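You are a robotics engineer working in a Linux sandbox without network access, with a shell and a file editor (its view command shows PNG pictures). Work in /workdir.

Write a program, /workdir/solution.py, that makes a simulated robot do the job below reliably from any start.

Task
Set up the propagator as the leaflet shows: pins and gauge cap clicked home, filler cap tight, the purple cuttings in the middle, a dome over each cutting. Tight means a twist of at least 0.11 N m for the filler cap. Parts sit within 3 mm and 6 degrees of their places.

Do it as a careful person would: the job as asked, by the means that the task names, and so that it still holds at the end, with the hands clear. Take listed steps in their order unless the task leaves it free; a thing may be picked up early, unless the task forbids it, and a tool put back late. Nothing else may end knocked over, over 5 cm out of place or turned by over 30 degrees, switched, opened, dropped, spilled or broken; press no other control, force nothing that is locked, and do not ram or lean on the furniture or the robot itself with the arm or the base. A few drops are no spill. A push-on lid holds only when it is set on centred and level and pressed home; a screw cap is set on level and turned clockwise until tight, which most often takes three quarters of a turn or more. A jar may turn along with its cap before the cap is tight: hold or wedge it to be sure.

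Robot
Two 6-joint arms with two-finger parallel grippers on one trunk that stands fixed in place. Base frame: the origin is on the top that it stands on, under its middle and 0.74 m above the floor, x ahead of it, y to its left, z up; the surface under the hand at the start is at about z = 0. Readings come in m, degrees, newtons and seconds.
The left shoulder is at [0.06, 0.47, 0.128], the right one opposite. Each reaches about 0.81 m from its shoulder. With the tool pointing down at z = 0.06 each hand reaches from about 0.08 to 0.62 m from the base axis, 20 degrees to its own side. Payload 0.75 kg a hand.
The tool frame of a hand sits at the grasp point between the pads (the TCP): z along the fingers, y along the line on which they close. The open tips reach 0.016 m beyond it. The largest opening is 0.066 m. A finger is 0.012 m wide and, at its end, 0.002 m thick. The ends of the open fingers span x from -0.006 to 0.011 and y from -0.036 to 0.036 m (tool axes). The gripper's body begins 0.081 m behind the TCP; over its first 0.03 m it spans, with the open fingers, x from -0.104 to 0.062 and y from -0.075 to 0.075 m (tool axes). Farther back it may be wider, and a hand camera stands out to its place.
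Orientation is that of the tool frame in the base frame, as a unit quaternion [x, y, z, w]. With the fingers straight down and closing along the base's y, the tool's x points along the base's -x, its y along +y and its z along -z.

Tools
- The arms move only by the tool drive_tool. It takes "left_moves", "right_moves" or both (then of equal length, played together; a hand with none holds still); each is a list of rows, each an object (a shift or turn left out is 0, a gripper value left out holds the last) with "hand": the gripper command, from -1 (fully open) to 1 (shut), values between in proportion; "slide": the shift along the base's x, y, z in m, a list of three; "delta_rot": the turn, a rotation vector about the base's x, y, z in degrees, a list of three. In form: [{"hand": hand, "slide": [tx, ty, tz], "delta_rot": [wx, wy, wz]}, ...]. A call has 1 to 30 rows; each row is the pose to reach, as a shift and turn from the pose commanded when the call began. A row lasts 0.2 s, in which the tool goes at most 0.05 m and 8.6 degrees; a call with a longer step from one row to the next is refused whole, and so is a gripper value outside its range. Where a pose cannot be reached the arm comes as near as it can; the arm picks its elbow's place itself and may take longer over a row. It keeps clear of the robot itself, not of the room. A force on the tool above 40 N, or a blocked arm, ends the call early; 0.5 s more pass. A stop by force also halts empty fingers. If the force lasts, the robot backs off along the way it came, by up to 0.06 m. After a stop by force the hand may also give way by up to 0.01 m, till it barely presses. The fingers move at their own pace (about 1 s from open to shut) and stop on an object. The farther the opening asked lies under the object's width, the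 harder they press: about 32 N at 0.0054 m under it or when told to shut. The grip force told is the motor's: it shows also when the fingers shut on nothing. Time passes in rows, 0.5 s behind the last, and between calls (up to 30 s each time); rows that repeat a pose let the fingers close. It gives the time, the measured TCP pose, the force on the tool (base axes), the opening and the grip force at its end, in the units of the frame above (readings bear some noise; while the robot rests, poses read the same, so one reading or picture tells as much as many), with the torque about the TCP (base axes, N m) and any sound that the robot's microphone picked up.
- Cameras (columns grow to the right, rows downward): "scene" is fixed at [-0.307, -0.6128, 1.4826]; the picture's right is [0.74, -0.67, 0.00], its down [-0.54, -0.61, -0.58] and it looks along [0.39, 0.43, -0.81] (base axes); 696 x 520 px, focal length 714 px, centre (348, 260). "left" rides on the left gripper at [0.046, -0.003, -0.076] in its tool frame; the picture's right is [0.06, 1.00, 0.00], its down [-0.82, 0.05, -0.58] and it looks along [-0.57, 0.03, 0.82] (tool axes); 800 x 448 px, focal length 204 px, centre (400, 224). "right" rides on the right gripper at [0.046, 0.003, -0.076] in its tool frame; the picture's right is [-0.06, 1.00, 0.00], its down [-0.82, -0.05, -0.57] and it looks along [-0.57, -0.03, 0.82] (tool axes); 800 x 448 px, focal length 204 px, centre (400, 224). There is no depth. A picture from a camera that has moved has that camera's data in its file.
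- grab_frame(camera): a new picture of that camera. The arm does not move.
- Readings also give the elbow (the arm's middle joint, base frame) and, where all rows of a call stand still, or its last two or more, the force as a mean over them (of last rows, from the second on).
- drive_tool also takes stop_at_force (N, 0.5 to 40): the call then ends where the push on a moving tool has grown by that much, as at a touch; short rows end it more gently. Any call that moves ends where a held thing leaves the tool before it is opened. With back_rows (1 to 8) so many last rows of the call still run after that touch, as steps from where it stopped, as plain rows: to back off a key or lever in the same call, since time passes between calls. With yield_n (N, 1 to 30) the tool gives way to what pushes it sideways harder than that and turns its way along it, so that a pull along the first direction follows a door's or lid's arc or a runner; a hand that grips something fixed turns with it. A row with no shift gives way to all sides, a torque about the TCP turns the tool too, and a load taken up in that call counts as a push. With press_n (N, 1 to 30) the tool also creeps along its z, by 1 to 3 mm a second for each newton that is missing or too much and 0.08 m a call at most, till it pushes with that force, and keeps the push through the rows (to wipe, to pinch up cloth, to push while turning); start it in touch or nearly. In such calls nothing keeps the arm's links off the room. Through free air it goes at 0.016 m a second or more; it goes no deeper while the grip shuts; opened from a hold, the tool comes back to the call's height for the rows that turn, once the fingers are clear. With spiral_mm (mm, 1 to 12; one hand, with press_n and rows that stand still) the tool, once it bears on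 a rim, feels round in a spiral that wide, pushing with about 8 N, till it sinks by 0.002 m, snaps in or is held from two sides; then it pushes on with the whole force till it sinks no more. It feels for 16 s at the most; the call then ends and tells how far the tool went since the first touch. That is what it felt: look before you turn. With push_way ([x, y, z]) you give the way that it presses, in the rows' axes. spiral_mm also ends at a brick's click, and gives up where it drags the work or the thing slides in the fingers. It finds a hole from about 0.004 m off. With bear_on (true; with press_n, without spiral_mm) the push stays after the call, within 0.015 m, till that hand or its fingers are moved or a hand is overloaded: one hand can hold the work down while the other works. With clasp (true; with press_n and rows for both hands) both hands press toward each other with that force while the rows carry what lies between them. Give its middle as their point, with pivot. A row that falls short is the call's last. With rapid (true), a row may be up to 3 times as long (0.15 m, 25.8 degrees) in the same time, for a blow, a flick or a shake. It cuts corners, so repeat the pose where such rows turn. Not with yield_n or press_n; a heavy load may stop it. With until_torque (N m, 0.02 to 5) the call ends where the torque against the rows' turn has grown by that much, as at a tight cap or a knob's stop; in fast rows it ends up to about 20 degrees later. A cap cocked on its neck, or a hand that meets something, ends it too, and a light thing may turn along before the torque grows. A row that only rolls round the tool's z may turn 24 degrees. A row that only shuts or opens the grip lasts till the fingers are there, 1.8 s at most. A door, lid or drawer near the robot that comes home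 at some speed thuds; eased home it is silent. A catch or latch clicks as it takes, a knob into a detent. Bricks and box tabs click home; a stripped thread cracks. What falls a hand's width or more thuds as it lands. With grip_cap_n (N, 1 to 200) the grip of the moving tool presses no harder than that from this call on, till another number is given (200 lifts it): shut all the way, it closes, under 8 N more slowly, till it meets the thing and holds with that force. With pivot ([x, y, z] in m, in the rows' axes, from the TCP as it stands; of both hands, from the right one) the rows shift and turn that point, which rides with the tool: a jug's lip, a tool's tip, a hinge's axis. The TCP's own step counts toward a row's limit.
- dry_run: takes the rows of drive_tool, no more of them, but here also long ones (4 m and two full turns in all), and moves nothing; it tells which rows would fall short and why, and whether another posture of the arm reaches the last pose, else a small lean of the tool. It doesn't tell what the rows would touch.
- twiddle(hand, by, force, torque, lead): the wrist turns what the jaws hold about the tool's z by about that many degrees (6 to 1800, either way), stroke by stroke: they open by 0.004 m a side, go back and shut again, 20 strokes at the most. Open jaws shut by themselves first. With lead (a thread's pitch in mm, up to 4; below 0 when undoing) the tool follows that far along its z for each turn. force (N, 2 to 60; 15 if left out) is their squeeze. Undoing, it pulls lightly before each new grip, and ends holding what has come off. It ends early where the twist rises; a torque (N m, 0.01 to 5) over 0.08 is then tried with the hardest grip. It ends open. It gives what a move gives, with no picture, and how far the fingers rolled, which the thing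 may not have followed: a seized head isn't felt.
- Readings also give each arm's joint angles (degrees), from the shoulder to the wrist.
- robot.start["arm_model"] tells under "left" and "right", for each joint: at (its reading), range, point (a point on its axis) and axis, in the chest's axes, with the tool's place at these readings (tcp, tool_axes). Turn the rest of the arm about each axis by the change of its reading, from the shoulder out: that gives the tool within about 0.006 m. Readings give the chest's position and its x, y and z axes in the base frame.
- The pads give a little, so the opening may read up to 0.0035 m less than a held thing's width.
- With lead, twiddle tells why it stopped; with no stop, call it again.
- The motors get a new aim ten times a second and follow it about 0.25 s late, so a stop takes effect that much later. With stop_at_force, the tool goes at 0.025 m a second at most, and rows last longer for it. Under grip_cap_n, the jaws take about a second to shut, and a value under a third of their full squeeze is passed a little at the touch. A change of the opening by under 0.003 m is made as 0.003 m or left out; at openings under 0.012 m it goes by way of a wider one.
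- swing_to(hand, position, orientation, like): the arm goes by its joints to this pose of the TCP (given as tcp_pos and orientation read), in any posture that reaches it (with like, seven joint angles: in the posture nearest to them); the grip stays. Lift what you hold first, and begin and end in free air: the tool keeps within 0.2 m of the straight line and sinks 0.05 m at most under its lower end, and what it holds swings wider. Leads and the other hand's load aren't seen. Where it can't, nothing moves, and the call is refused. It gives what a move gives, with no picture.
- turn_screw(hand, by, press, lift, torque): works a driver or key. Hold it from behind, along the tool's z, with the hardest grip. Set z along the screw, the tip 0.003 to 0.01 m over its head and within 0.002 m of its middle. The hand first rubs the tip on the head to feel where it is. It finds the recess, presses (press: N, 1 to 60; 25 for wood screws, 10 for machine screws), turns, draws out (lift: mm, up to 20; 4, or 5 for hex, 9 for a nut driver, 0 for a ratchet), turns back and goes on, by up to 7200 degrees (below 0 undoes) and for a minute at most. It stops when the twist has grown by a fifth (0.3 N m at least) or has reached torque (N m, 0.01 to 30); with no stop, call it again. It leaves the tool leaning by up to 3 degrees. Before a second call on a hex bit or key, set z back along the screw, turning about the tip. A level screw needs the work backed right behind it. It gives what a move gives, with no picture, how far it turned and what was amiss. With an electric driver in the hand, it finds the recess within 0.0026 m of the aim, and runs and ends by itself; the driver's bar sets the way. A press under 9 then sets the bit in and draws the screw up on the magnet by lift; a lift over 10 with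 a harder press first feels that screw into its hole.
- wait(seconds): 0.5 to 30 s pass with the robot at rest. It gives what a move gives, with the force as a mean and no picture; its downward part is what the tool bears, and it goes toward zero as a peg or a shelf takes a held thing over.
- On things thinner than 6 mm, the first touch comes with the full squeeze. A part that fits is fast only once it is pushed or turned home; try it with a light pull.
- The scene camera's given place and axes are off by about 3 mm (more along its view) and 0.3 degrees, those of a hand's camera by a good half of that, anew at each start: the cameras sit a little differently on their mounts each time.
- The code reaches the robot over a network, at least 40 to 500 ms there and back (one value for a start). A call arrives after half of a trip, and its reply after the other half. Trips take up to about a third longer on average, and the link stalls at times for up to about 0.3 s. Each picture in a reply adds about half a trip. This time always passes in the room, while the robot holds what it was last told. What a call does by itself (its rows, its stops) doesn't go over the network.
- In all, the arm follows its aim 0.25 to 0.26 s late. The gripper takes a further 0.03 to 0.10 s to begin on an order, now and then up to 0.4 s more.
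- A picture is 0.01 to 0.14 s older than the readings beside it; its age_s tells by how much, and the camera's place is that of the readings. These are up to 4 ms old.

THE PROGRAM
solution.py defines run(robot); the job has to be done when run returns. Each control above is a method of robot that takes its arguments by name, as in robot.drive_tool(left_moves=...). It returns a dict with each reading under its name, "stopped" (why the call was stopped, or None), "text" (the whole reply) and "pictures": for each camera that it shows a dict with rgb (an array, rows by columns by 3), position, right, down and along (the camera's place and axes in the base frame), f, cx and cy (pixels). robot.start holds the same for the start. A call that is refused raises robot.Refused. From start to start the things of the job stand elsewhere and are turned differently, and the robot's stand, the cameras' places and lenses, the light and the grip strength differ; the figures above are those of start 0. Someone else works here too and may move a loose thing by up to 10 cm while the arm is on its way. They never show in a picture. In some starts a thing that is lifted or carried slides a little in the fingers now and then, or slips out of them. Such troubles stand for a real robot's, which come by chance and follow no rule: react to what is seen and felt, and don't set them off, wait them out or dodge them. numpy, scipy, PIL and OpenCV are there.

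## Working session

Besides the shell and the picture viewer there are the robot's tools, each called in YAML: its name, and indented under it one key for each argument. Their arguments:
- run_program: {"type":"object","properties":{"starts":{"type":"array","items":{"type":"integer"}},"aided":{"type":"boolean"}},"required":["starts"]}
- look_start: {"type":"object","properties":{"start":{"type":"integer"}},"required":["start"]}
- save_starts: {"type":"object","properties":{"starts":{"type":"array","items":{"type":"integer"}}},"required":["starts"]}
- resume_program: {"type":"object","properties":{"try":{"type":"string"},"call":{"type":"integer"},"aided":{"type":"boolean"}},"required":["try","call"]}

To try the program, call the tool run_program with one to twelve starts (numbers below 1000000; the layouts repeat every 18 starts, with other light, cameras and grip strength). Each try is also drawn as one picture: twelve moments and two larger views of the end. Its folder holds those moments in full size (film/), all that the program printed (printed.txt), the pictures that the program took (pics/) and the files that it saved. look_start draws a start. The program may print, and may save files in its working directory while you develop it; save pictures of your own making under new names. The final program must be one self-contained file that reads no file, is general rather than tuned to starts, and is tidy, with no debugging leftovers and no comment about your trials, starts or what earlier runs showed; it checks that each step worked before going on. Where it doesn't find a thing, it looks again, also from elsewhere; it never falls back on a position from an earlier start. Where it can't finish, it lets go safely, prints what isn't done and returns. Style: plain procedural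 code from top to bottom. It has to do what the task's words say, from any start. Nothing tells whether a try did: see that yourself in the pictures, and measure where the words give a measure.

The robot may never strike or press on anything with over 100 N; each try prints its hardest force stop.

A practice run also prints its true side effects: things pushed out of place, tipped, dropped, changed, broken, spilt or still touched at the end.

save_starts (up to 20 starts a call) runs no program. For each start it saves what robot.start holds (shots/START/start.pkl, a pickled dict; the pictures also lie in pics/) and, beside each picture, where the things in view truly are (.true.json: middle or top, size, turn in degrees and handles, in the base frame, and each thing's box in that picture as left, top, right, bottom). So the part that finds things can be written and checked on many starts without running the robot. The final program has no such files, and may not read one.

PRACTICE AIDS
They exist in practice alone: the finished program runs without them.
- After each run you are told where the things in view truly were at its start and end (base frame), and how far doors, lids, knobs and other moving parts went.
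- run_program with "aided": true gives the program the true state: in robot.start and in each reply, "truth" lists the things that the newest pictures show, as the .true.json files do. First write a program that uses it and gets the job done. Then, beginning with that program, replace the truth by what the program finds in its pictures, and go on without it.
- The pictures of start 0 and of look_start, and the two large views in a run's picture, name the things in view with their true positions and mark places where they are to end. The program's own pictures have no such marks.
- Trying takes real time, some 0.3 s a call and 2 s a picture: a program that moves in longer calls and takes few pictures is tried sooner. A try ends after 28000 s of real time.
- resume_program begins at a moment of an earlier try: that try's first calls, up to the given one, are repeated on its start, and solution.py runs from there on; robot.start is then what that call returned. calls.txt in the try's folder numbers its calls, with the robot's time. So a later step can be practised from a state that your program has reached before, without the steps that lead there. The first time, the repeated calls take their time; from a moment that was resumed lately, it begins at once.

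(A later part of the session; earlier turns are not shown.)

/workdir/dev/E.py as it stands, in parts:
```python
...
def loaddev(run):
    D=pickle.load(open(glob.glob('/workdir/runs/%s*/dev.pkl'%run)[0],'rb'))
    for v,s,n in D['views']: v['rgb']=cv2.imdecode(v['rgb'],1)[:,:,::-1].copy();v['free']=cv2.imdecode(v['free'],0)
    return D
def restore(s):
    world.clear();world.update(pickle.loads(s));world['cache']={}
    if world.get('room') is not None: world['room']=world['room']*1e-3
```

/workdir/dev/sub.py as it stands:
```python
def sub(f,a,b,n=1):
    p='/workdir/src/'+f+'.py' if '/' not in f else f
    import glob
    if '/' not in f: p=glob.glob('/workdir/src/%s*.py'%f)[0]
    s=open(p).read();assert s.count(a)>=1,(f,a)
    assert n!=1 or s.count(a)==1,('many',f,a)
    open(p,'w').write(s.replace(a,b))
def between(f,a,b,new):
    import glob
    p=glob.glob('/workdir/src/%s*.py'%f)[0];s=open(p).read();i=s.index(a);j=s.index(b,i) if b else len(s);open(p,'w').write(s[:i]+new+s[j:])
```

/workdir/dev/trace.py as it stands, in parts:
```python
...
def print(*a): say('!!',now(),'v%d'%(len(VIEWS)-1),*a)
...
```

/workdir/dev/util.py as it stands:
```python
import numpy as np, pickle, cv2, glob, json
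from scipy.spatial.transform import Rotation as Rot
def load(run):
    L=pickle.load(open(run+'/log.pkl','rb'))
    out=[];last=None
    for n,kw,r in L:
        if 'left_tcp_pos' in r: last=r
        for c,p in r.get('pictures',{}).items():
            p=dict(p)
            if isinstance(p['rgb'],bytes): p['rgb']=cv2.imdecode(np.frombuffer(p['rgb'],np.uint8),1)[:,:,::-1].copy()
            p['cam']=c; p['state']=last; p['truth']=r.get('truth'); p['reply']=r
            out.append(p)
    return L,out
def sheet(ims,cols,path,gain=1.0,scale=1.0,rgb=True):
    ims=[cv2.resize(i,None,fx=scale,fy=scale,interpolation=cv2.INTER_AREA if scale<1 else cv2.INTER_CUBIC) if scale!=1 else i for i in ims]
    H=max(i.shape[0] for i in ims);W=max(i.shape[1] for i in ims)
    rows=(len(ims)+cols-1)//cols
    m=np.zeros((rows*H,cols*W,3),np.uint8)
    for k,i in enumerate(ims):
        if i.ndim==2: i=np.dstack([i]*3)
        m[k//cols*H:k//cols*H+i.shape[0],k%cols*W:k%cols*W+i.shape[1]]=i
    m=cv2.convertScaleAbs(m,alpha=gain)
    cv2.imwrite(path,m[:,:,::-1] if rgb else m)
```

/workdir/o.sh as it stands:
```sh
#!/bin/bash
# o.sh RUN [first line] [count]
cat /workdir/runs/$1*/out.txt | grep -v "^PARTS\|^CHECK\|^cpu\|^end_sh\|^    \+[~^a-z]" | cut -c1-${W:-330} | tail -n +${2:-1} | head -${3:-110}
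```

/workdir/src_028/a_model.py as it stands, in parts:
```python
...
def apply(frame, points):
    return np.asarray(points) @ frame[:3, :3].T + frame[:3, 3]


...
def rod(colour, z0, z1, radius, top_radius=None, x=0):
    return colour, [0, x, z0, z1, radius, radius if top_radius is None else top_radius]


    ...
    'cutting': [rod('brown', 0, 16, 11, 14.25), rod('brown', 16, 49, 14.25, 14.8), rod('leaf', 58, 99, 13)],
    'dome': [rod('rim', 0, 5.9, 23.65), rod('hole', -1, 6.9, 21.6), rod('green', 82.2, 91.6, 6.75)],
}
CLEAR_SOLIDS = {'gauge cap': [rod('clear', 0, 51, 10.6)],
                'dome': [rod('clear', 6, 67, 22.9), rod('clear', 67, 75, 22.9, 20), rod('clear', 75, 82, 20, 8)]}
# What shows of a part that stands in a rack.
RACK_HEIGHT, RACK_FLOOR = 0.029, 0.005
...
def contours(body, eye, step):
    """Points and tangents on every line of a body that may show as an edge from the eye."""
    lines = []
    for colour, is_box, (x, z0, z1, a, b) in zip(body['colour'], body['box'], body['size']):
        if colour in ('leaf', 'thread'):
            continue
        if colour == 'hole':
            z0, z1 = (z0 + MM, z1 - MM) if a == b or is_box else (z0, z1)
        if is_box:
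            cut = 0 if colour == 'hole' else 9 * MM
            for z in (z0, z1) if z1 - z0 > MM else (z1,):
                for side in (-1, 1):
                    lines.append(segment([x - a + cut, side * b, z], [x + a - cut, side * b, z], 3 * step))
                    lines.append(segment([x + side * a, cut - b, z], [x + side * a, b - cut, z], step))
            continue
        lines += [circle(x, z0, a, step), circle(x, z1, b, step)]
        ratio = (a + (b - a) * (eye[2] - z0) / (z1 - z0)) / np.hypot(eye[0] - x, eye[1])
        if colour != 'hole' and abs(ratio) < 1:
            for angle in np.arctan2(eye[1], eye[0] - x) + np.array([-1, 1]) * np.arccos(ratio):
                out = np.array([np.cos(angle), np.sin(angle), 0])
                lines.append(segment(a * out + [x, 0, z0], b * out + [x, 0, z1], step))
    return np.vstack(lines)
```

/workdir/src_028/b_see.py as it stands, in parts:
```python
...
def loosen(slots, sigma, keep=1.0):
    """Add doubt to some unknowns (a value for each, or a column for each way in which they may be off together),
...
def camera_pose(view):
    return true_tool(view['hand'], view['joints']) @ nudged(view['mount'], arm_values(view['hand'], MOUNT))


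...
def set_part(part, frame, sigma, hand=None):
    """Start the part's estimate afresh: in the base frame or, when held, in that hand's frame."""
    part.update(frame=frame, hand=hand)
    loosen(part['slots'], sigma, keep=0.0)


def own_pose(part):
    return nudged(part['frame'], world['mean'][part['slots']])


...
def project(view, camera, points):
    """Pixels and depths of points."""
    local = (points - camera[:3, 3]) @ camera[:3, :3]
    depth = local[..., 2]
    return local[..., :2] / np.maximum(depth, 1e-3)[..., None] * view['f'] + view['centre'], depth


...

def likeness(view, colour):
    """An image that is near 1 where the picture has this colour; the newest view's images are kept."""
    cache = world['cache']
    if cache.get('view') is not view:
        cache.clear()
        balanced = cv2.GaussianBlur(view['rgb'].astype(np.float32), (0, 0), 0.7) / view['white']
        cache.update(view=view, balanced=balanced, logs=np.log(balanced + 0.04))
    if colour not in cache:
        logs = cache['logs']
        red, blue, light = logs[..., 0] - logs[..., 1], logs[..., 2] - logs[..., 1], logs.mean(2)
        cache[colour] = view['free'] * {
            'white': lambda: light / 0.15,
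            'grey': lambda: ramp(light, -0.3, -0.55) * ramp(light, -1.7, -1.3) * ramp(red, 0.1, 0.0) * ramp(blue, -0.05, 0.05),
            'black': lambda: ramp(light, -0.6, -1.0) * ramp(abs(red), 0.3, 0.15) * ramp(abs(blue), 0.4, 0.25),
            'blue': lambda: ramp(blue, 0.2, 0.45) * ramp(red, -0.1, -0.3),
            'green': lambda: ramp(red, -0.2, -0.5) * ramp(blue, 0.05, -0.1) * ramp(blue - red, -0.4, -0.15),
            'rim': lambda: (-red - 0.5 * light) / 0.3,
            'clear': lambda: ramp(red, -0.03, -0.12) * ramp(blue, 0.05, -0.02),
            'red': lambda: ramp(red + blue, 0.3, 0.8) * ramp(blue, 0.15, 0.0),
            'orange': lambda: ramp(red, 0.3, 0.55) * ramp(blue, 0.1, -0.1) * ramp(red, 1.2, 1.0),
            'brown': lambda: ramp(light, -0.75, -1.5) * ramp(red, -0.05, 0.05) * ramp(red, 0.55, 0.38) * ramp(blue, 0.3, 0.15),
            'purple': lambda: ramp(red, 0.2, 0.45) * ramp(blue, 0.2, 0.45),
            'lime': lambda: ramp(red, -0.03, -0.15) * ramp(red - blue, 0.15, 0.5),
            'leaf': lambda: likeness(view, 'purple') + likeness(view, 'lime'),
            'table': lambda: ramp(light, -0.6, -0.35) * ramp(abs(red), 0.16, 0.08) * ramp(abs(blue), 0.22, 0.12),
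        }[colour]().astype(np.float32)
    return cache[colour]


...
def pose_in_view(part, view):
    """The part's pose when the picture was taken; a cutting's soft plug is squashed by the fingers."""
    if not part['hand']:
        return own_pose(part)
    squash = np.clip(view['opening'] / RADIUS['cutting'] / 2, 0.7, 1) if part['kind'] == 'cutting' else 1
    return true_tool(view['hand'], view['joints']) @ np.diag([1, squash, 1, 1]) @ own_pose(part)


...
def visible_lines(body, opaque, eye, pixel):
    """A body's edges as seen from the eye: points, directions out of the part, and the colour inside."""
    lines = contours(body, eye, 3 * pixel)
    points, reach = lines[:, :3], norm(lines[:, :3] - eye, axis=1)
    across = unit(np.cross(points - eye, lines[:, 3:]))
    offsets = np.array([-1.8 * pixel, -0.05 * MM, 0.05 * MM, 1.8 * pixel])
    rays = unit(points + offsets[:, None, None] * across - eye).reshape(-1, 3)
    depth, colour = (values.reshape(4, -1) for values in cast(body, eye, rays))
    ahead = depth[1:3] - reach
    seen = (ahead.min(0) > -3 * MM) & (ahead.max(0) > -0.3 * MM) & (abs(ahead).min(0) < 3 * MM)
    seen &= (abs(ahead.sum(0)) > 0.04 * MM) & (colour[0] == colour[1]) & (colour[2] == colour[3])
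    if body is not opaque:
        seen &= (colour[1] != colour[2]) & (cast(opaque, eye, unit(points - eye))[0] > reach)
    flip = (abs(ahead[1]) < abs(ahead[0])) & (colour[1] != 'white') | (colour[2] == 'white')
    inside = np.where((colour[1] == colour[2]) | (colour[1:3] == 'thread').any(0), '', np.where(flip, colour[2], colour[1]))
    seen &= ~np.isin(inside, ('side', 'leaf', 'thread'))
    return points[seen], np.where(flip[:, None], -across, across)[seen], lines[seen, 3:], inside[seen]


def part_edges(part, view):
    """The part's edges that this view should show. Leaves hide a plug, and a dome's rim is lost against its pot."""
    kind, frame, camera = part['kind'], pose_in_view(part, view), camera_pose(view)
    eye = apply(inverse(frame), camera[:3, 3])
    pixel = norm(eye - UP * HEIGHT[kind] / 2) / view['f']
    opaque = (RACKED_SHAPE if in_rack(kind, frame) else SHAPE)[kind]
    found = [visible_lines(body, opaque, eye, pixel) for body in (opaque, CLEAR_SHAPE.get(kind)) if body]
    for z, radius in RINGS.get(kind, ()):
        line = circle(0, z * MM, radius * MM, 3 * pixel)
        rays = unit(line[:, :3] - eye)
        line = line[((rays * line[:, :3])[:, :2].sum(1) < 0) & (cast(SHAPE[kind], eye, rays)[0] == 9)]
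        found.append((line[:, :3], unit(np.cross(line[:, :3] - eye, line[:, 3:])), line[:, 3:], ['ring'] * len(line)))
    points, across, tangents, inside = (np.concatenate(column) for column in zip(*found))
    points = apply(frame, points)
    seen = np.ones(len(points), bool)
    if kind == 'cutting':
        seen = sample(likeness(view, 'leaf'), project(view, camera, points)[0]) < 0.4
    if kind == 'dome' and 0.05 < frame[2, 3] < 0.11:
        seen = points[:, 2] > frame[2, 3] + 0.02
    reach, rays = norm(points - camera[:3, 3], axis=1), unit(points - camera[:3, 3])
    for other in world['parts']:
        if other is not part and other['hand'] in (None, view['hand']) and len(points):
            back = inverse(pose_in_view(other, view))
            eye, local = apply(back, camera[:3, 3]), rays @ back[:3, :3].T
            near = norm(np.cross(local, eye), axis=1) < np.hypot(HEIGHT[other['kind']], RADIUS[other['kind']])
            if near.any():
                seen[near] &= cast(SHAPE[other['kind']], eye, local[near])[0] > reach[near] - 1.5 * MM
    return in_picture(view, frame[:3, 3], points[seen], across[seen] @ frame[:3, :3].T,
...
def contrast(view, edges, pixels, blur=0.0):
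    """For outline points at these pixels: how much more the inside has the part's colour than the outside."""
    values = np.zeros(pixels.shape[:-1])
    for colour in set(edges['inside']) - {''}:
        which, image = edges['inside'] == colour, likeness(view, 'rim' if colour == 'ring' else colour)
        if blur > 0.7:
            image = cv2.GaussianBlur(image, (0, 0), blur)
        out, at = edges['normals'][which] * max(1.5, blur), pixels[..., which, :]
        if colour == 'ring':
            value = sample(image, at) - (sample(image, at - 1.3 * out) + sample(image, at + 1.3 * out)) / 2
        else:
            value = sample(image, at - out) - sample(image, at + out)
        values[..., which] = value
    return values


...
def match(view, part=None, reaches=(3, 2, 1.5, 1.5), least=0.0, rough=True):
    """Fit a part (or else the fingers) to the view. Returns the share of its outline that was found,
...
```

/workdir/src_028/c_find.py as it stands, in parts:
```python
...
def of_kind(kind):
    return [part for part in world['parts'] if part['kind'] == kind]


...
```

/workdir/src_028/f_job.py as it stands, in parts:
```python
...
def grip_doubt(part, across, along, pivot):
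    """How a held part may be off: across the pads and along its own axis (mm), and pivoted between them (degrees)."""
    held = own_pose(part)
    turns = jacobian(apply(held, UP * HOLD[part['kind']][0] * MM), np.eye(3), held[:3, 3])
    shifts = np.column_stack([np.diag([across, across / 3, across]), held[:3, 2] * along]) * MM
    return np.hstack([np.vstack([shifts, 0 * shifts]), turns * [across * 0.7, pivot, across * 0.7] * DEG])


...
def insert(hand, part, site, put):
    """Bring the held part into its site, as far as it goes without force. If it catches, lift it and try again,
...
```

```bash
cd /workdir && L=$(grep -v "^PARTS\|^CHECK\|^cpu\|^end_sh\|^    \+[~^a-z]" runs/028_start23/out.txt | grep -n "INSTALL ('dome', -87" | cut -d: -f1); W=150 ./o.sh 028_start23 $L 175
```

```text
== INSTALL ('dome', -87, 18.6)
PLAN 921 v166 dome@[486 225  46] left take yaw-30 tilt0 put yaw-33 tilt0 
  shut 12.3 13.7
  v170 held dome [0.54, 0.54, 0.54, 0.56]  [-0.2  0.   0.3] [-0.  -0.1 -0. ]
  lined 944 v170 [-0.02  0.16 76.15]
  lower [ 0.  0. 18.] off [ 0.27  0.29 17.8 ]
  lined 950 v171 [ 0.3   0.16 16.68]
  lower [0. 0. 1.] off [-0.1  -0.44  2.75]
  v173 see dome [0.68, 0.68, 0.66, 0.81]  [ 6.6 -0.  -2.2] [ 0.2 -3.8 -0. ]
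!! 959 v173 the dome does not sit right; trying again
SEARCH 959 v174 dome {}
  after search ['dome@[514 457  46]', 'dome@[464  -3  46]', 'dome@[473  83  46]', 'dome@[356 223 116]'] []
== INSTALL ('dome', -29, 18.6)
PLAN 974 v178 dome@[473  83  46] left take yaw-45 tilt14 put yaw-48 tilt14 
  shut 12.6 13.8
  v180 held dome [0.47, 0.53, 0.54, 0.59]  [-0.8 -0.3 -0.5] [ 0.2 -0.  -0. ]
  v181 held dome [0.52, 0.52, 0.48, 0.5]  [ 0.4 -0.1  0.2] [0.  0.4 0. ]
  v182 held dome [0.49, 0.49, 0.45, 0.47]  [-0.2 -0.1  0.2] [ 0.1 -0.1 -0. ]
  lined 996 v182 [ 0.11  0.23 80.09]
  lower [ 0.  0. 18.] off [-0.14  1.19 17.6 ]
  v183 held dome [0.49, 0.49, 0.79, 0.82]  [-9.6 -0.7  4.8] [-0.4 -5.9 -0.8]
  lined 1009 v184 [ 0.29 -0.53 14.44]
  lower [0. 0. 1.] off [2.41 1.65 6.74]
  v185 held dome [0.41, 0.41, 0.81, 0.86]  [ 4.4 -0.  -2.4] [ 0.1  3.6 -0. ]
  lined 1020 v187 [-0.11 -0.48 16.23]
  lower [0. 0. 1.] off [-0.38 -0.25  2.7 ]
  MISFIT 1029 v189 dome [ 1.49 -0.52  0.6 ] 
== INSTALL ('dome', 29, 18.6)
PLAN 1031 v190 dome@[464  -3  46] left take yaw-44 tilt29 put yaw-48 tilt29 
  v190 see dome [0.01, 0.01, 0.0] FAIL [0. 0. 0.] [0. 0. 0.]
!! 1035 v190 the dome is not where it was; trying again
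SEARCH 1037 v191 dome {}
  after search ['dome@[514 457  46]', 'dome@[352 164 116]', 'dome@[356 222 116]', 'dome@[290  65  28] ax[-0.72  0.69  0.08]'] []
PLAN 1052 v194 dome@[290  65  28] ax[-0.72  0.69  0.08] left take yaw136 tilt43 put yaw-78 tilt41 
  v194 see dome [0.04, 0.11, 0.14] FAIL [0. 0. 0.] [0. 0. 0.]
!! 1057 v194 the dome is not where it was; trying again
SEARCH 1059 v195 dome {}
  after search ['dome@[514 457  46]', 'dome@[352 164 116]', 'dome@[356 222 116]', 'dome@[439 -81  46]'] []
PLAN 1074 v199 dome@[439 -81  46] left take yaw-59 tilt41 put yaw-18 tilt41 
  v199 see dome [0.22, 0.55, 0.61]  [-2.   2.9  0. ] [-0.  -0.1  0. ]
  v200 see dome [0.58, 0.58, 0.57]  [-0.1  0.3 -0. ] [-0. -0.  0.]
  shut 12.0 15.7
  v201 held dome [0.54, 0.56, 0.55, 0.57]  [-1.  -0.8 -0.4] [ 0.2  0.1 -0.2]
  v202 held dome [0.56, 0.57, 0.56, 0.57]  [-0.1 -0.1  0. ] [ 0. -0. -0.]
  v202 see deck [-1, -1, -1, -1] FAIL [0. 0. 0.] [0. 0. 0.]
!! 1092 v202 the trough has moved; trying again
  v203 held dome [0.55, 0.55, 0.55, 0.54]  [ 0.2 -0.1 -0.1] [ 0.   0.1 -0. ]
SEARCH 1116 v208 dome {}
  after search ['dome@[514 457  46]', 'dome@[353 164 117]', 'dome@[356 222 116]', 'dome@[437 -80  46]'] []
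PLAN 1133 v212 dome@[437 -80  46] right take yaw-59 tilt50 put yaw-93 tilt49 
  v212 see dome [0.48, 0.49, 0.49] FAIL [0. 0. 0.] [0. 0. 0.]
!! 1137 v212 the dome is not where it was; trying again
SEARCH 1139 v213 dome {}
  after search ['dome@[514 457  46]', 'dome@[353 164 117]', 'dome@[356 222 116]', 'dome@[437 -80  46]'] []
PLAN 1154 v217 dome@[437 -80  46] right take yaw90 tilt50 put yaw41 tilt49 
  v217 see dome [0.55, 0.58, 0.59]  [-0.7 -0.4 -0. ] [-0. -0.  0.]
  v218 see dome [0.58, 0.57, 0.58]  [-0.2  0.1 -0. ] [0. 0. 0.]
  shut 12.6 12.8
  v219 held dome [0.58, 0.59, 0.58, 0.51]  [-0.3 -0.2  0.6] [ 0.1 -0.4 -0.1]
  v220 see deck [-1, -1, -1, -1] FAIL [0. 0. 0.] [0. 0. 0.]
!! 1172 v220 the trough has moved; trying again
  v221 held dome [0.58, 0.57, 0.57, 0.56]  [-0.3  0.   0.1] [-0.  -0.1  0. ]
SEARCH 1195 v226 dome {}
  after search ['dome@[514 457  46]', 'dome@[353 164 117]', 'dome@[356 222 116]', 'dome@[436 -79  46]'] []
PLAN 1212 v230 dome@[436 -79  46] right take yaw-89 tilt50 put yaw-138 tilt49 
  v230 see dome [0.48, 0.48, 0.47] FAIL [0. 0. 0.] [0. 0. 0.]
!! 1216 v230 the dome is not where it was; trying again
SEARCH 1218 v231 dome {}
  after search ['dome@[514 457  46]', 'dome@[353 164 117]', 'dome@[356 222 116]', 'dome@[436 -80  46]'] []
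PLAN 1233 v235 dome@[436 -80  46] right take yaw120 tilt50 put yaw86 tilt49 
  v236 see dome [0.59, 0.59, 0.59]  [-0.  -0.1 -0. ] [-0.  0.  0.]
  shut 12.6 10.5
  v238 held dome [0.59, 0.58, 0.59, 0.59]  [-0.2 -0.1  0.1] [ 0.  -0.1 -0. ]
  v238 see deck [0.33, 0.34, 0.32, 0.29] FAIL [0. 0. 0.] [0. 0. 0.]
!! 1252 v238 the trough has moved; trying again
SEARCH 1275 v244 dome {}
  after search ['dome@[514 457  46]', 'dome@[353 164 116]', 'dome@[356 222 116]', 'dome@[436 -79  46]'] []
PLAN 1293 v248 dome@[436 -79  46] left take yaw-74 tilt41 put yaw-108 tilt42 
  v248 see dome [0.27, 0.66, 0.64]  [1.7 3.3 0. ] [-0. -0.  0.]
  v249 see dome [0.57, 0.57, 0.56]  [-0.2  0.4 -0. ] [-0. -0.  0.]
  shut 12.3 13.6
  v250 held dome [0.5, 0.54, 0.54, 0.54]  [-0.9  0.6 -0.3] [-0.4  0.3  0.4]
  v251 held dome [0.46, 0.46, 0.45, 0.45]  [ 0.2  0.1 -0.1] [-0.1  0.2  0.1]
  v252 held dome [0.44, 0.43, 0.43, 0.44]  [-0.1 -0.   0. ] [-0.  0.  0.]
  lined 1317 v252 [-0.26  0.4  78.24]
  lower [ 0.  0. 18.] off [-0.81 -0.01 19.41]
  v253 held dome [0.52, 0.52, 0.73, 0.86]  [-2.4  0.3  4.5] [-1.  -1.8  0.4]
  lined 1334 v255 [ 0.86 -0.51 16.3 ]
  lower [0. 0. 1.] off [-0.19  0.08  0.97]
  MISFIT 1343 v257 dome [ 1.87 -0.43  1.68] 
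== INSTALL ('dome', 87, 18.6)
PLAN 1345 v258 dome@[514 457  46] left take yaw0 tilt14 put yaw-62 tilt14 
  shut 12.0 12.7
  v261 held dome [0.5, 0.5, 0.49, 0.51]  [ 0.3 -0.1  0.2] [ 0.   0.2 -0. ]
  v262 held dome [0.46, 0.46, 0.47, 0.48]  [ 0.2 -0.1  0. ] [ 0.   0.2 -0. ]
  lined 1367 v262 [-0.26  0.17 79.78]
  lower [ 0.  0. 18.] off [-0.19  0.19 19.95]
  v264 held dome [0.43, 0.43, 0.8, 0.8]  [-9.5 -2.   5.7] [ 0.5 -5.3 -0.8]
  lined 1382 v265 [-0.84  0.32 18.78]
  BLOCKED 1385 [-2.6, 3.5, -3.6]
  lower [0. 0. 1.] off [0.98 1.46 7.97]
  lined 1396 v268 [ 0.79  0.51 15.27]
  BLOCKED 1398 [6.2, -6.5, 6.8]
  lower [0. 0. 1.] off [1.84 1.09 7.45]
  lined 1409 v271 [-2.12 -1.24 14.52]
  lower [-1.  2.  1.] off [-0.   -0.23  6.78]
  v274 see deck [-1, -1, -1, -1] FAIL [0. 0. 0.] [0. 0. 0.]
!! 1420 v274 the trough has moved; trying again
  v275 held dome [0.39, 0.51, 0.64, 0.69]  [ 4.7  0.6 -5.3] [-0.1  2.8 -0.8]
SEARCH 1444 v280 dome {}
  after search ['dome@[356 164 117]', 'dome@[359 221 117]', 'dome@[352 106 117]', 'dome@[514 458  46]'] []
PLAN 1460 v284 dome@[514 458  46] left take yaw0 tilt14 put yaw101 tilt14 
  v284 see dome [0.41, 0.35, 0.33] FAIL [0. 0. 0.] [0. 0. 0.]
!! 1464 v284 the dome is not where it was; trying again
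SEARCH 1466 v285 dome {}
  after search ['dome@[356 164 117]', 'dome@[359 221 117]', 'dome@[352 106 117]', 'dome@[514 458  46]'] []
PLAN 1481 v289 dome@[514 458  46] left take yaw-29 tilt15 put yaw-33 tilt14 
  v289 see dome [0.59, 0.68, 0.67]  [-1.7  0.  -0. ] [ 0.1 -0.   0. ]
  shut 12.6 13.4
  v292 held dome [0.53, 0.53, 0.54, 0.55]  [ 0.3  0.1 -0.2] [-0.1  0.4  0. ]
  v293 held dome [0.57, 0.57, 0.54, 0.58]  [ 0.4  0.1 -0.1] [-0.1  0.3  0. ]
  v294 held dome [0.48, 0.48, 0.49, 0.57]  [0.1 0.2 0. ] [-0.1  0.1  0. ]
  lined 1510 v294 [-0.88 -0.65 76.58]
  lower [ 0.  0. 18.] off [ 0.11 -0.31 18.33]
  v295 held dome [0.43, 0.43, 0.88, 0.8]  [-9.8 -1.7  5.4] [ 0.4 -6.3 -0.9]
  lined 1520 v296 [ 0.1  -0.29 17.  ]
  BLOCKED 1523 [-0.4, 0.0, 0.0]
  lower [0. 0. 1.] off [1.2  2.23 8.85]
  lined 1533 v299 [ 0.14  0.95 16.22]
  lower [0. 0. 1.] off [2.05 1.91 6.71]
  lined 1544 v302 [-0.42 -1.59 18.58]
  lower [-1.  1.  1.] off [0.   0.55 6.88]
  lined 1555 v305 [ 1.14  1.01 17.74]
  BLOCKED 1558 [-5.8, 6.9, -6.6]
  lower [ 1. -1.  1.] off [-0.01  1.44  7.17]
  lined 1568 v308 [-1.36  1.64 17.2 ]
  lower [1. 1. 1.] off [-0.51  1.8   6.51]
  lined 1579 v311 [ 0.87 -0.83 19.03]
  lower [-1. -1.  1.] off [3.6  0.91 6.67]
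!! 1584 v312 the dome does not go in; trying again
  v313 held dome [0.23, 0.22, 0.56, 0.63] FAIL [0. 0. 0.] [0. 0. 0.]
SEARCH 1595 v314 dome {}
  after search ['dome@[353 164 117]', 'dome@[357 222 117]', 'dome@[349 106 117]', 'dome@[507 462  46]'] []
PLAN 1610 v318 dome@[507 462  46] left take yaw-29 tilt14 put yaw146 tilt14 
  v318 see dome [0.32, 0.33, 0.36] FAIL [0. 0. 0.] [0. 0. 0.]
!! 1614 v318 the dome is not where it was; trying again
SEARCH 1616 v319 dome {}
  after search ['dome@[353 164 117]', 'dome@[357 222 117]', 'dome@[349 106 117]', 'dome@[507 461  45]'] []
PLAN 1631 v323 dome@[507 461  45] left take yaw29 tilt15 put yaw-93 tilt14 
  shut 12.6 14.0
  v325 held dome [0.54, 0.55, 0.57, 0.6]  [-0.2 -1.4 -1.8] [ 0.8 -0.6 -0.2]
  v326 held dome [0.5, 0.5, 0.5, 0.52]  [ 0.3 -0.1  0. ] [0.  0.2 0. ]
  v327 held dome [0.45, 0.45, 0.45, 0.47]  [ 0.2  0.1 -0.1] [-0.1  0.1  0. ]
  lined 1654 v327 [-0.58  0.09 80.47]
  lower [ 0.  0. 18.] off [ 0.26  0.69 18.28]
  lined 1665 v329 [ 0.07 -0.19 18.36]
  BLOCKED 1668 [-5.6, 6.7, -5.0]
  lower [0. 0. 1.] off [7.46 2.   8.08]
  v330 held dome [0.12, 0.12, 0.76, 0.85]  [-4.5 -1.6  3. ] [ 0.6 -0.3 -0.3]
  v331 held dome [0.9]  [ 1.9 -0.4 -0.4] [0.5 1.4 1. ]
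  lined 1678 v332 [-0.7  -0.31 16.23]
  BLOCKED 1681 [0.5, -0.3, -0.8]
  lower [0. 0. 1.] off [1.87 0.92 9.53]
  lined 1692 v335 [-0.96  0.02 14.96]
  BLOCKED 1694 [0.9, -2.0, 0.4]
  lower [0. 2. 1.] off [-0.78 -0.99  8.76]
  lined 1705 v338 [ 2.74  0.13 12.79]
  lower [-0. -2.  1.] off [ 2.86 -1.06  1.65]
  v340 see dome [0.43, 0.73, 0.62, 0.76]  [-1.2  1.5 -0.4] [-0.4  0.8  0. ]
  MISFIT 1713 v340 dome [ 2.1  -0.41  0.87] 
```

```bash
cd /workdir/dev && export OPENBLAS_NUM_THREADS=1; cat > t29.py <<'EOF'
from E import *
ims=[]
for r,ns in ((23,(260,262,264,266)),(20,(171,173,174,175)),(22,(187,189,190,191))):
  D=loaddev('028_start%d'%r)
  for n in ns:
    v,s,_=D['views'][n];restore(D['views'][ns[0]][1]);p=[p for p in of_kind('dome') if p['hand']][0]
    c=project(v,camera_pose(v),apply(pose_in_view(p,v),[[0,0,.035]]))[0][0];r=62
    size=370;S=size/2/r;M=np.array([[S,0,size/2-S*c[0]],[0,S,size/2-S*c[1]]])
    im=cv2.warpAffine(v['rgb'],M,(size,size),flags=cv2.INTER_CUBIC)/v['white']
    ims.append((255*np.clip(im,0,1)**.75).astype(np.uint8))
sheet(ims,4,'/workdir/v/a.png')
EOF
python t29.py
```

```text
(no output)
```

View /workdir/v/a.png

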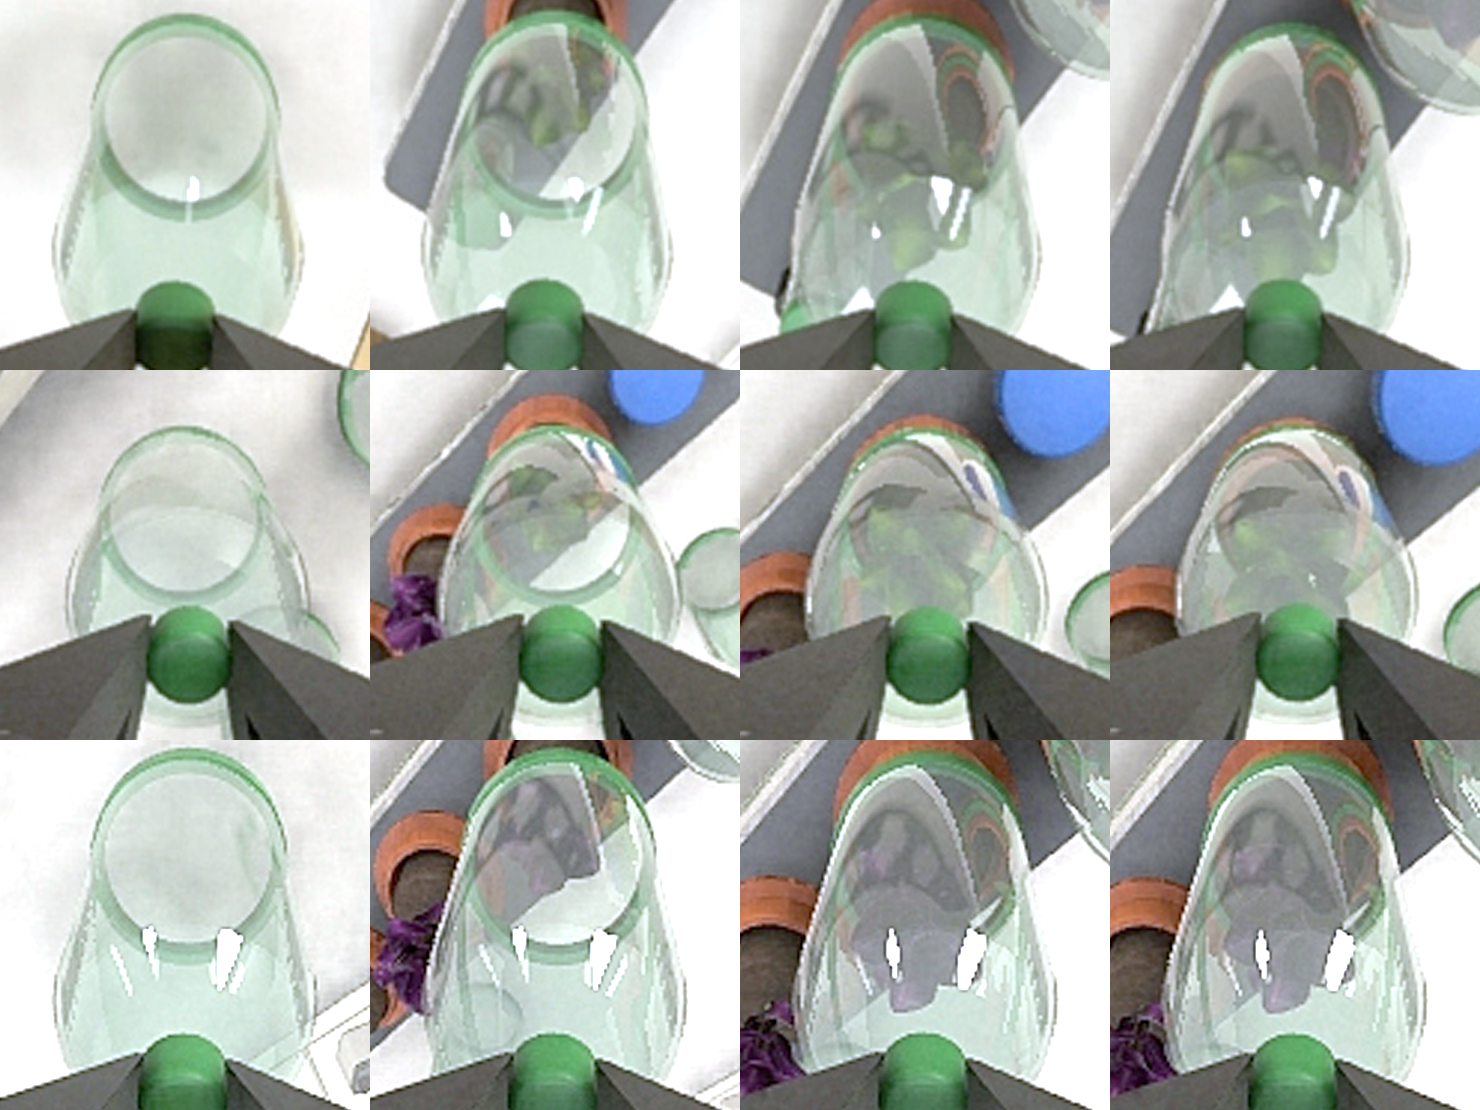

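```bash
cd /workdir/dev && export OPENBLAS_NUM_THREADS=1; cat > /tmp/p1.py <<'EOF'
import sys;sys.path.insert(0,'/workdir/dev')
from sub import *
sub('a_',"""    'dome': [rod('rim', 0, 5.9, 23.65), rod('hole', -1, 6.9, 21.6), rod('green', 82.2, 91.6, 6.75)],
}
CLEAR_SOLIDS = {'gauge cap': [rod('clear', 0, 51, 10.6)],
                'dome': [rod('clear', 6, 67, 22.9), rod('clear', 67, 75, 22.9, 20), rod('clear', 75, 82, 20, 8)]}
""","""    'dome': [rod('rim', 0, 5.9, 23.65), rod('glass', 5.9, 67, 22.9), rod('glass', 67, 75, 22.9, 20),
             rod('glass', 75, 82.2, 20, 8), rod('green', 82.2, 91.6, 6.75)],
}
CLEAR_SOLIDS = {'gauge cap': [rod('clear', 0, 51, 10.6)]}
""")
sub('a_',"if colour in ('leaf', 'thread'):","if colour in ('leaf', 'thread', 'glass'):")
sub('b_',"""            'rim': lambda: (-red - 0.5 * light) / 0.3,
""","""            'ring': lambda: (-red - 0.5 * light) / 0.3,
            'rim': lambda: -(red + blue) / 0.4,
""")
sub('b_',"""            'red': lambda""","""            'glass': lambda: likeness(view, 'clear'),
            'red': lambda""")
sub('b_',"likeness(view, 'rim' if colour == 'ring' else colour)","likeness(view, colour)")
sub('b_',"""    if kind == 'dome' and 0.05 < frame[2, 3] < 0.11:
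        seen = points[:, 2] > frame[2, 3] + 0.02
""","")
sub('b_',"""should show. Leaves hide a plug, and a dome's rim is lost against its pot.""","""should show. Leaves may hide a cutting's plug.""")
sub('b_',"('side', 'leaf', 'thread'))","('side', 'leaf', 'thread', 'glass'))")
EOF
python /tmp/p1.py; cat > t30.py <<'EOF'
from E import *
import E
DS={r:loaddev('028_start%d'%r) for r in (20,21,22,23,24,26)}
def evaluate(tag):
    out=[];sh0=[];sh1=[];dev=[]
    for r,D in DS.items():
        ref=None;last=-9
        for n,(v,s,_) in enumerate(D['views']):
            if not s or n<150: continue
            restore(s);ps=[p for p in of_kind('dome') if p['hand']==v['hand']]
            if not ps or pose_in_view(ps[0],v)[2,2]<.9: continue
            p=ps[0]
            if n!=last+1: ref=None;base=own_pose(p)
            last=n
            set_part(p,base,np.zeros(6),p['hand']);loosen(p['slots'],grip_doubt(p,.7,2.5,6))
            sh=E.match(v,p) or 0;F=own_pose(p)
            if ref is None: ref=F;sh0.append(sh);line='%d v%d %.2f first %s:'%(r,n,sh,np.round((F[:3,3]-base[:3,3])*1e3,1));out.append(line)
            else: d=(F[:3,3]-ref[:3,3])*1e3;sh1.append(sh);dev.append(np.abs(d));out[-1]+=' %.2f(%.1f %.1f %.1f)'%(sh,*d)
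    dev=np.array(dev);print(tag,'first',np.percentile(sh0,[0,25,50]),'later',np.percentile(sh1,[0,25,50]),'dev50',np.percentile(dev,50,0),'dev90',np.percentile(dev,90,0))
    return out
o=evaluate('opaque');print('\n'.join(l[:190] for l in o))
EOF
python t30.py; python show.py 028_start23 4 370 260:dome:62:50 262:dome:62:50 201:dome:80:50 219:dome:80:50 212:dome:80:60 284:dome:62:60 257:dome:62:80 318:dome:62:60
```

```text
opaque first [0.   0.78 0.9 ] later [0.   0.69 0.84] dev50 [0.46 0.26 0.42] dev90 [4.38 1.23 6.03]
20 v171 0.96 first [-1.  -0.2  0.1]: 0.95(0.5 0.2 0.5) 0.97(0.2 1.0 -0.2) 0.81(-0.2 0.5 -0.2) 0.92(1.8 -0.0 0.8)
20 v179 0.97 first [-1.1 -0.2  0.4]: 0.81(0.4 -0.3 0.2) 0.92(0.1 -0.1 -0.4) 0.72(0.1 0.3 0.3) 0.87(1.9 0.2 -0.6)
20 v187 0.97 first [-1.1 -0.   0.3]: 0.87(-0.0 -0.2 -0.1) 0.95(0.1 -0.2 0.7) 0.54(1.8 -0.1 0.2) 0.85(-0.8 0.2 0.2)
20 v195 0.98 first [-1.4 -0.   1.1]: 0.87(0.4 0.1 0.4) 0.94(0.8 -0.0 0.3) 0.99(0.1 0.8 -0.1) 0.84(1.2 0.2 0.1)
21 v189 0.97 first [-0.4  0.4 -0.6]: 0.95(0.1 -0.4 1.7) 0.94(0.1 0.2 0.1) 0.98(-0.1 -0.4 0.4) 0.98(-0.4 -0.4 0.3)
21 v197 0.95 first [ 0.1  0.2 -1. ]: 0.99(-0.2 0.1 -0.9) 0.96(-0.1 -0.2 -0.9) 0.84(-0.2 0.3 1.6) 0.81(-0.1 -0.7 2.2) 0.82(1.0 -0.5 1.7)
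21 v211 0.98 first [-0.  -0.   0.1]: 0.97(0.5 -0.2 0.4) 0.99(0.4 0.2 0.4) 0.89(0.1 0.3 0.3) 0.89(0.6 0.3 0.6) 0.92(0.3 0.3 0.5)
21 v220 0.95 first [-0.5 -0.   0.4]: 0.99(0.7 0.2 0.1) 0.96(0.6 0.1 0.2) 0.98(0.5 0.0 0.1) 0.95(0.7 -0.2 0.1)
22 v178 0.94 first [-0.  0.  0.]: 0.99(0.1 -0.4 -0.2) 0.99(0.2 -0.1 -0.1) 0.99(-0.2 -0.2 -0.1) 0.99(-0.1 -0.1 0.0) 0.82(-0.4 -0.7 0.3)
22 v187 0.99 first [-1.4  0.4  0.3]: 1.00(0.3 -0.0 0.4) 0.99(-0.0 -0.1 0.2) 0.88(-0.3 -0.1 0.5) 0.78(-0.6 -0.3 0.1) 0.74(0.5 -1.2 0.2)
22 v196 0.98 first [-0.1  0.  -0.2]: 0.99(-0.1 -0.3 -0.1) 0.99(0.0 -0.1 0.3) 0.91(-0.2 -0.4 0.4) 0.92(-0.5 -0.4 0.3) 0.89(-0.2 -0.1 -0.2)
22 v205 0.98 first [-0.1  0.   0. ]: 0.79(0.4 -0.3 0.0) 0.94(-0.2 -0.5 -0.0) 0.95(-0.2 -0.4 -0.0) 0.92(-0.6 -0.5 -0.1) 0.89(0.4 -0.3 0.1)
23 v168 0.78 first [-0.8 -0.   1.3]: 0.84(0.0 -0.3 0.5) 0.71(-0.1 -0.3 0.6) 0.63(-0.0 -0.1 0.4) 0.73(0.5 -1.5 0.3)
23 v180 0.86 first [-0.3 -0.4  0.2]: 0.91(0.6 -0.1 0.3) 0.91(0.4 -0.2 0.4) 0.79(0.2 0.2 0.2) 0.76(-0.2 0.2 0.8) 0.64(0.3 0.1 -1.2) 0.78(-0.6 -0.1 -1.1) 0.61(-0.7 -0.0 -1.0) 0.57(-3.8 -0.7 -0
23 v201 0.95 first [-0.1 -0.1  0.1]: 0.88(-0.2 -0.0 0.1) 0.84(0.1 -0.3 0.0)
23 v219 0.80 first [ 5.3  0.1 -6.4]: 0.99(-5.2 -0.2 6.7) 0.80(-0.8 -0.1 0.3)
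23 v237 0.90 first [-1.3  0.2  1.5]: 0.84(0.2 -0.4 -0.3) 0.91(0.4 -0.1 -0.1)
23 v250 0.88 first [-0.1  0.1  0.6]: 0.84(0.1 0.2 -0.0) 0.75(-0.0 0.0 -0.5) 0.78(0.2 0.3 -0.2) 0.93(0.9 -1.1 -0.7) 0.92(0.8 -1.5 -1.3) 0.90(1.1 -1.8 -1.1)
23 v260 0.64 first [-0.4 -0.4  0.4]: 0.76(0.5 -0.3 0.1) 0.80(0.7 -0.3 0.4) 0.51(2.2 0.6 0.6) 0.50(-0.0 -1.1 0.8) 0.69(-2.7 -0.8 1.7) 0.53(-1.8 0.1 1.9) 0.72(-1.3 -0.4 1.5) 0.58(-2.0 -0.9 1.7
23 v291 0.76 first [-0.  -0.   0.3]: 0.65(0.3 0.2 -0.1) 0.70(0.7 0.1 0.2) 0.73(0.6 0.3 0.2) 0.92(0.1 -0.2 0.6) 0.98(-2.9 -0.2 1.0) 0.84(-1.7 0.3 0.1) 0.78(-1.4 0.0 0.6) 0.84(-3.1 -0.2 0.3) 0
23 v325 0.87 first [-1.4  0.   0.5]: 0.68(0.7 0.1 0.7) 0.87(0.8 0.1 0.5) 0.35(0.5 0.0 -2.1) 0.37(0.1 0.4 -2.7) 0.69(7.8 -1.4 -5.8) 0.90(7.6 -1.4 -6.1) 0.68(7.4 -1.3 -5.7) 0.55(7.7 -1.9 -9.0)
24 v196 0.98 first [-1.1 -0.1  0.9]: 0.82(-0.0 -0.2 -0.4) 0.96(-0.1 -0.4 -0.4) 0.99(-0.3 -0.5 -0.7) 0.97(-0.6 -0.3 -0.8)
24 v204 0.98 first [-1.  -0.1  0.1]: 0.81(-0.2 0.2 -0.1) 0.79(1.3 0.4 -0.7) 0.88(-0.2 -0.1 -0.2) 0.88(-0.5 -0.5 0.7)
24 v212 0.96 first [-1.6 -0.1  1.5]: 0.97(-0.0 -0.1 -0.0) 0.90(-0.3 -0.1 -0.3) 0.87(-0.8 0.2 -0.3) 0.80(-0.6 -0.7 0.2) 0.67(-3.4 0.0 0.8)
24 v221 0.89 first [-1.5 -0.1  0.5]: 0.88(0.2 0.1 0.0) 0.94(0.1 -0.1 -0.1) 0.64(-1.3 -0.6 0.2) 0.87(-1.5 0.5 0.7) 0.97(-2.6 0.0 0.9)
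24 v237 0.98 first [-1.6  0.   1.3]: 0.70(-0.4 -0.3 0.1) 0.90(-0.4 -0.2 0.2) 0.92(-1.6 -0.7 0.5) 0.91(0.6 -0.1 -0.2)
26 v174 0.88 first [-1.1  0.1  1.6]: 0.87(0.3 -0.8 -0.3) 0.81(0.1 -0.6 -0.2) 0.78(0.3 0.2 -0.4) 0.84(0.3 0.2 -0.7) 0.77(1.7 -1.6 -1.0)
26 v183 0.99 first [-0.8  0.1  1.2]: 0.89(-0.1 -0.6 3.7)
26 v191 0.88 first [-1.5 -0.1  1.4]: 0.90(0.1 0.0 0.5) 0.70(0.0 0.0 0.6) 0.61(-0.4 -0.1 1.0) 0.62(2.2 0.4 -0.4)
26 v200 0.00 first [0. 0. 0.]:
26 v209 0.88 first [-0.1  0.6 -0.3]:
26 v222 0.00 first [0. 0. 0.]:
26 v247 0.00 first [0. 0. 0.]:
26 v264 0.00 first [0. 0. 0.]:
26 v273 0.00 first [0. 0. 0.]: 0.00(0.0 0.0 0.0) 0.00(0.0 0.0 0.0) 0.00(0.0 0.0 0.0) 0.00(0.0 0.0 0.0) 0.00(0.0 0.0 0.0) 0.00(0.0 0.0 0.0) 0.00(0.0 0.0 0.0) 0.00(0.0 0.0 0.0) 0.00(0.0 0.0 0.
26 v287 0.59 first [-1.4  0.   8.3]: 0.73(-0.3 -0.0 -6.6) 0.74(-0.2 -0.2 -4.7) 0.51(0.2 0.8 -6.2) 0.50(0.9 1.2 -7.0) 0.59(-0.3 0.5 -6.9) 0.62(-0.7 0.7 -6.2) 0.64(-1.2 0.4 -0.2)
26 v319 0.56 first [-1.2  0.2  9.1]: 0.88(-0.2 0.3 -7.1) 0.89(0.0 0.4 -7.4) 0.53(-0.0 -0.8 -8.7) 0.68(-0.8 -1.0 -10.7) 0.61(0.8 -1.3 -17.8)
```

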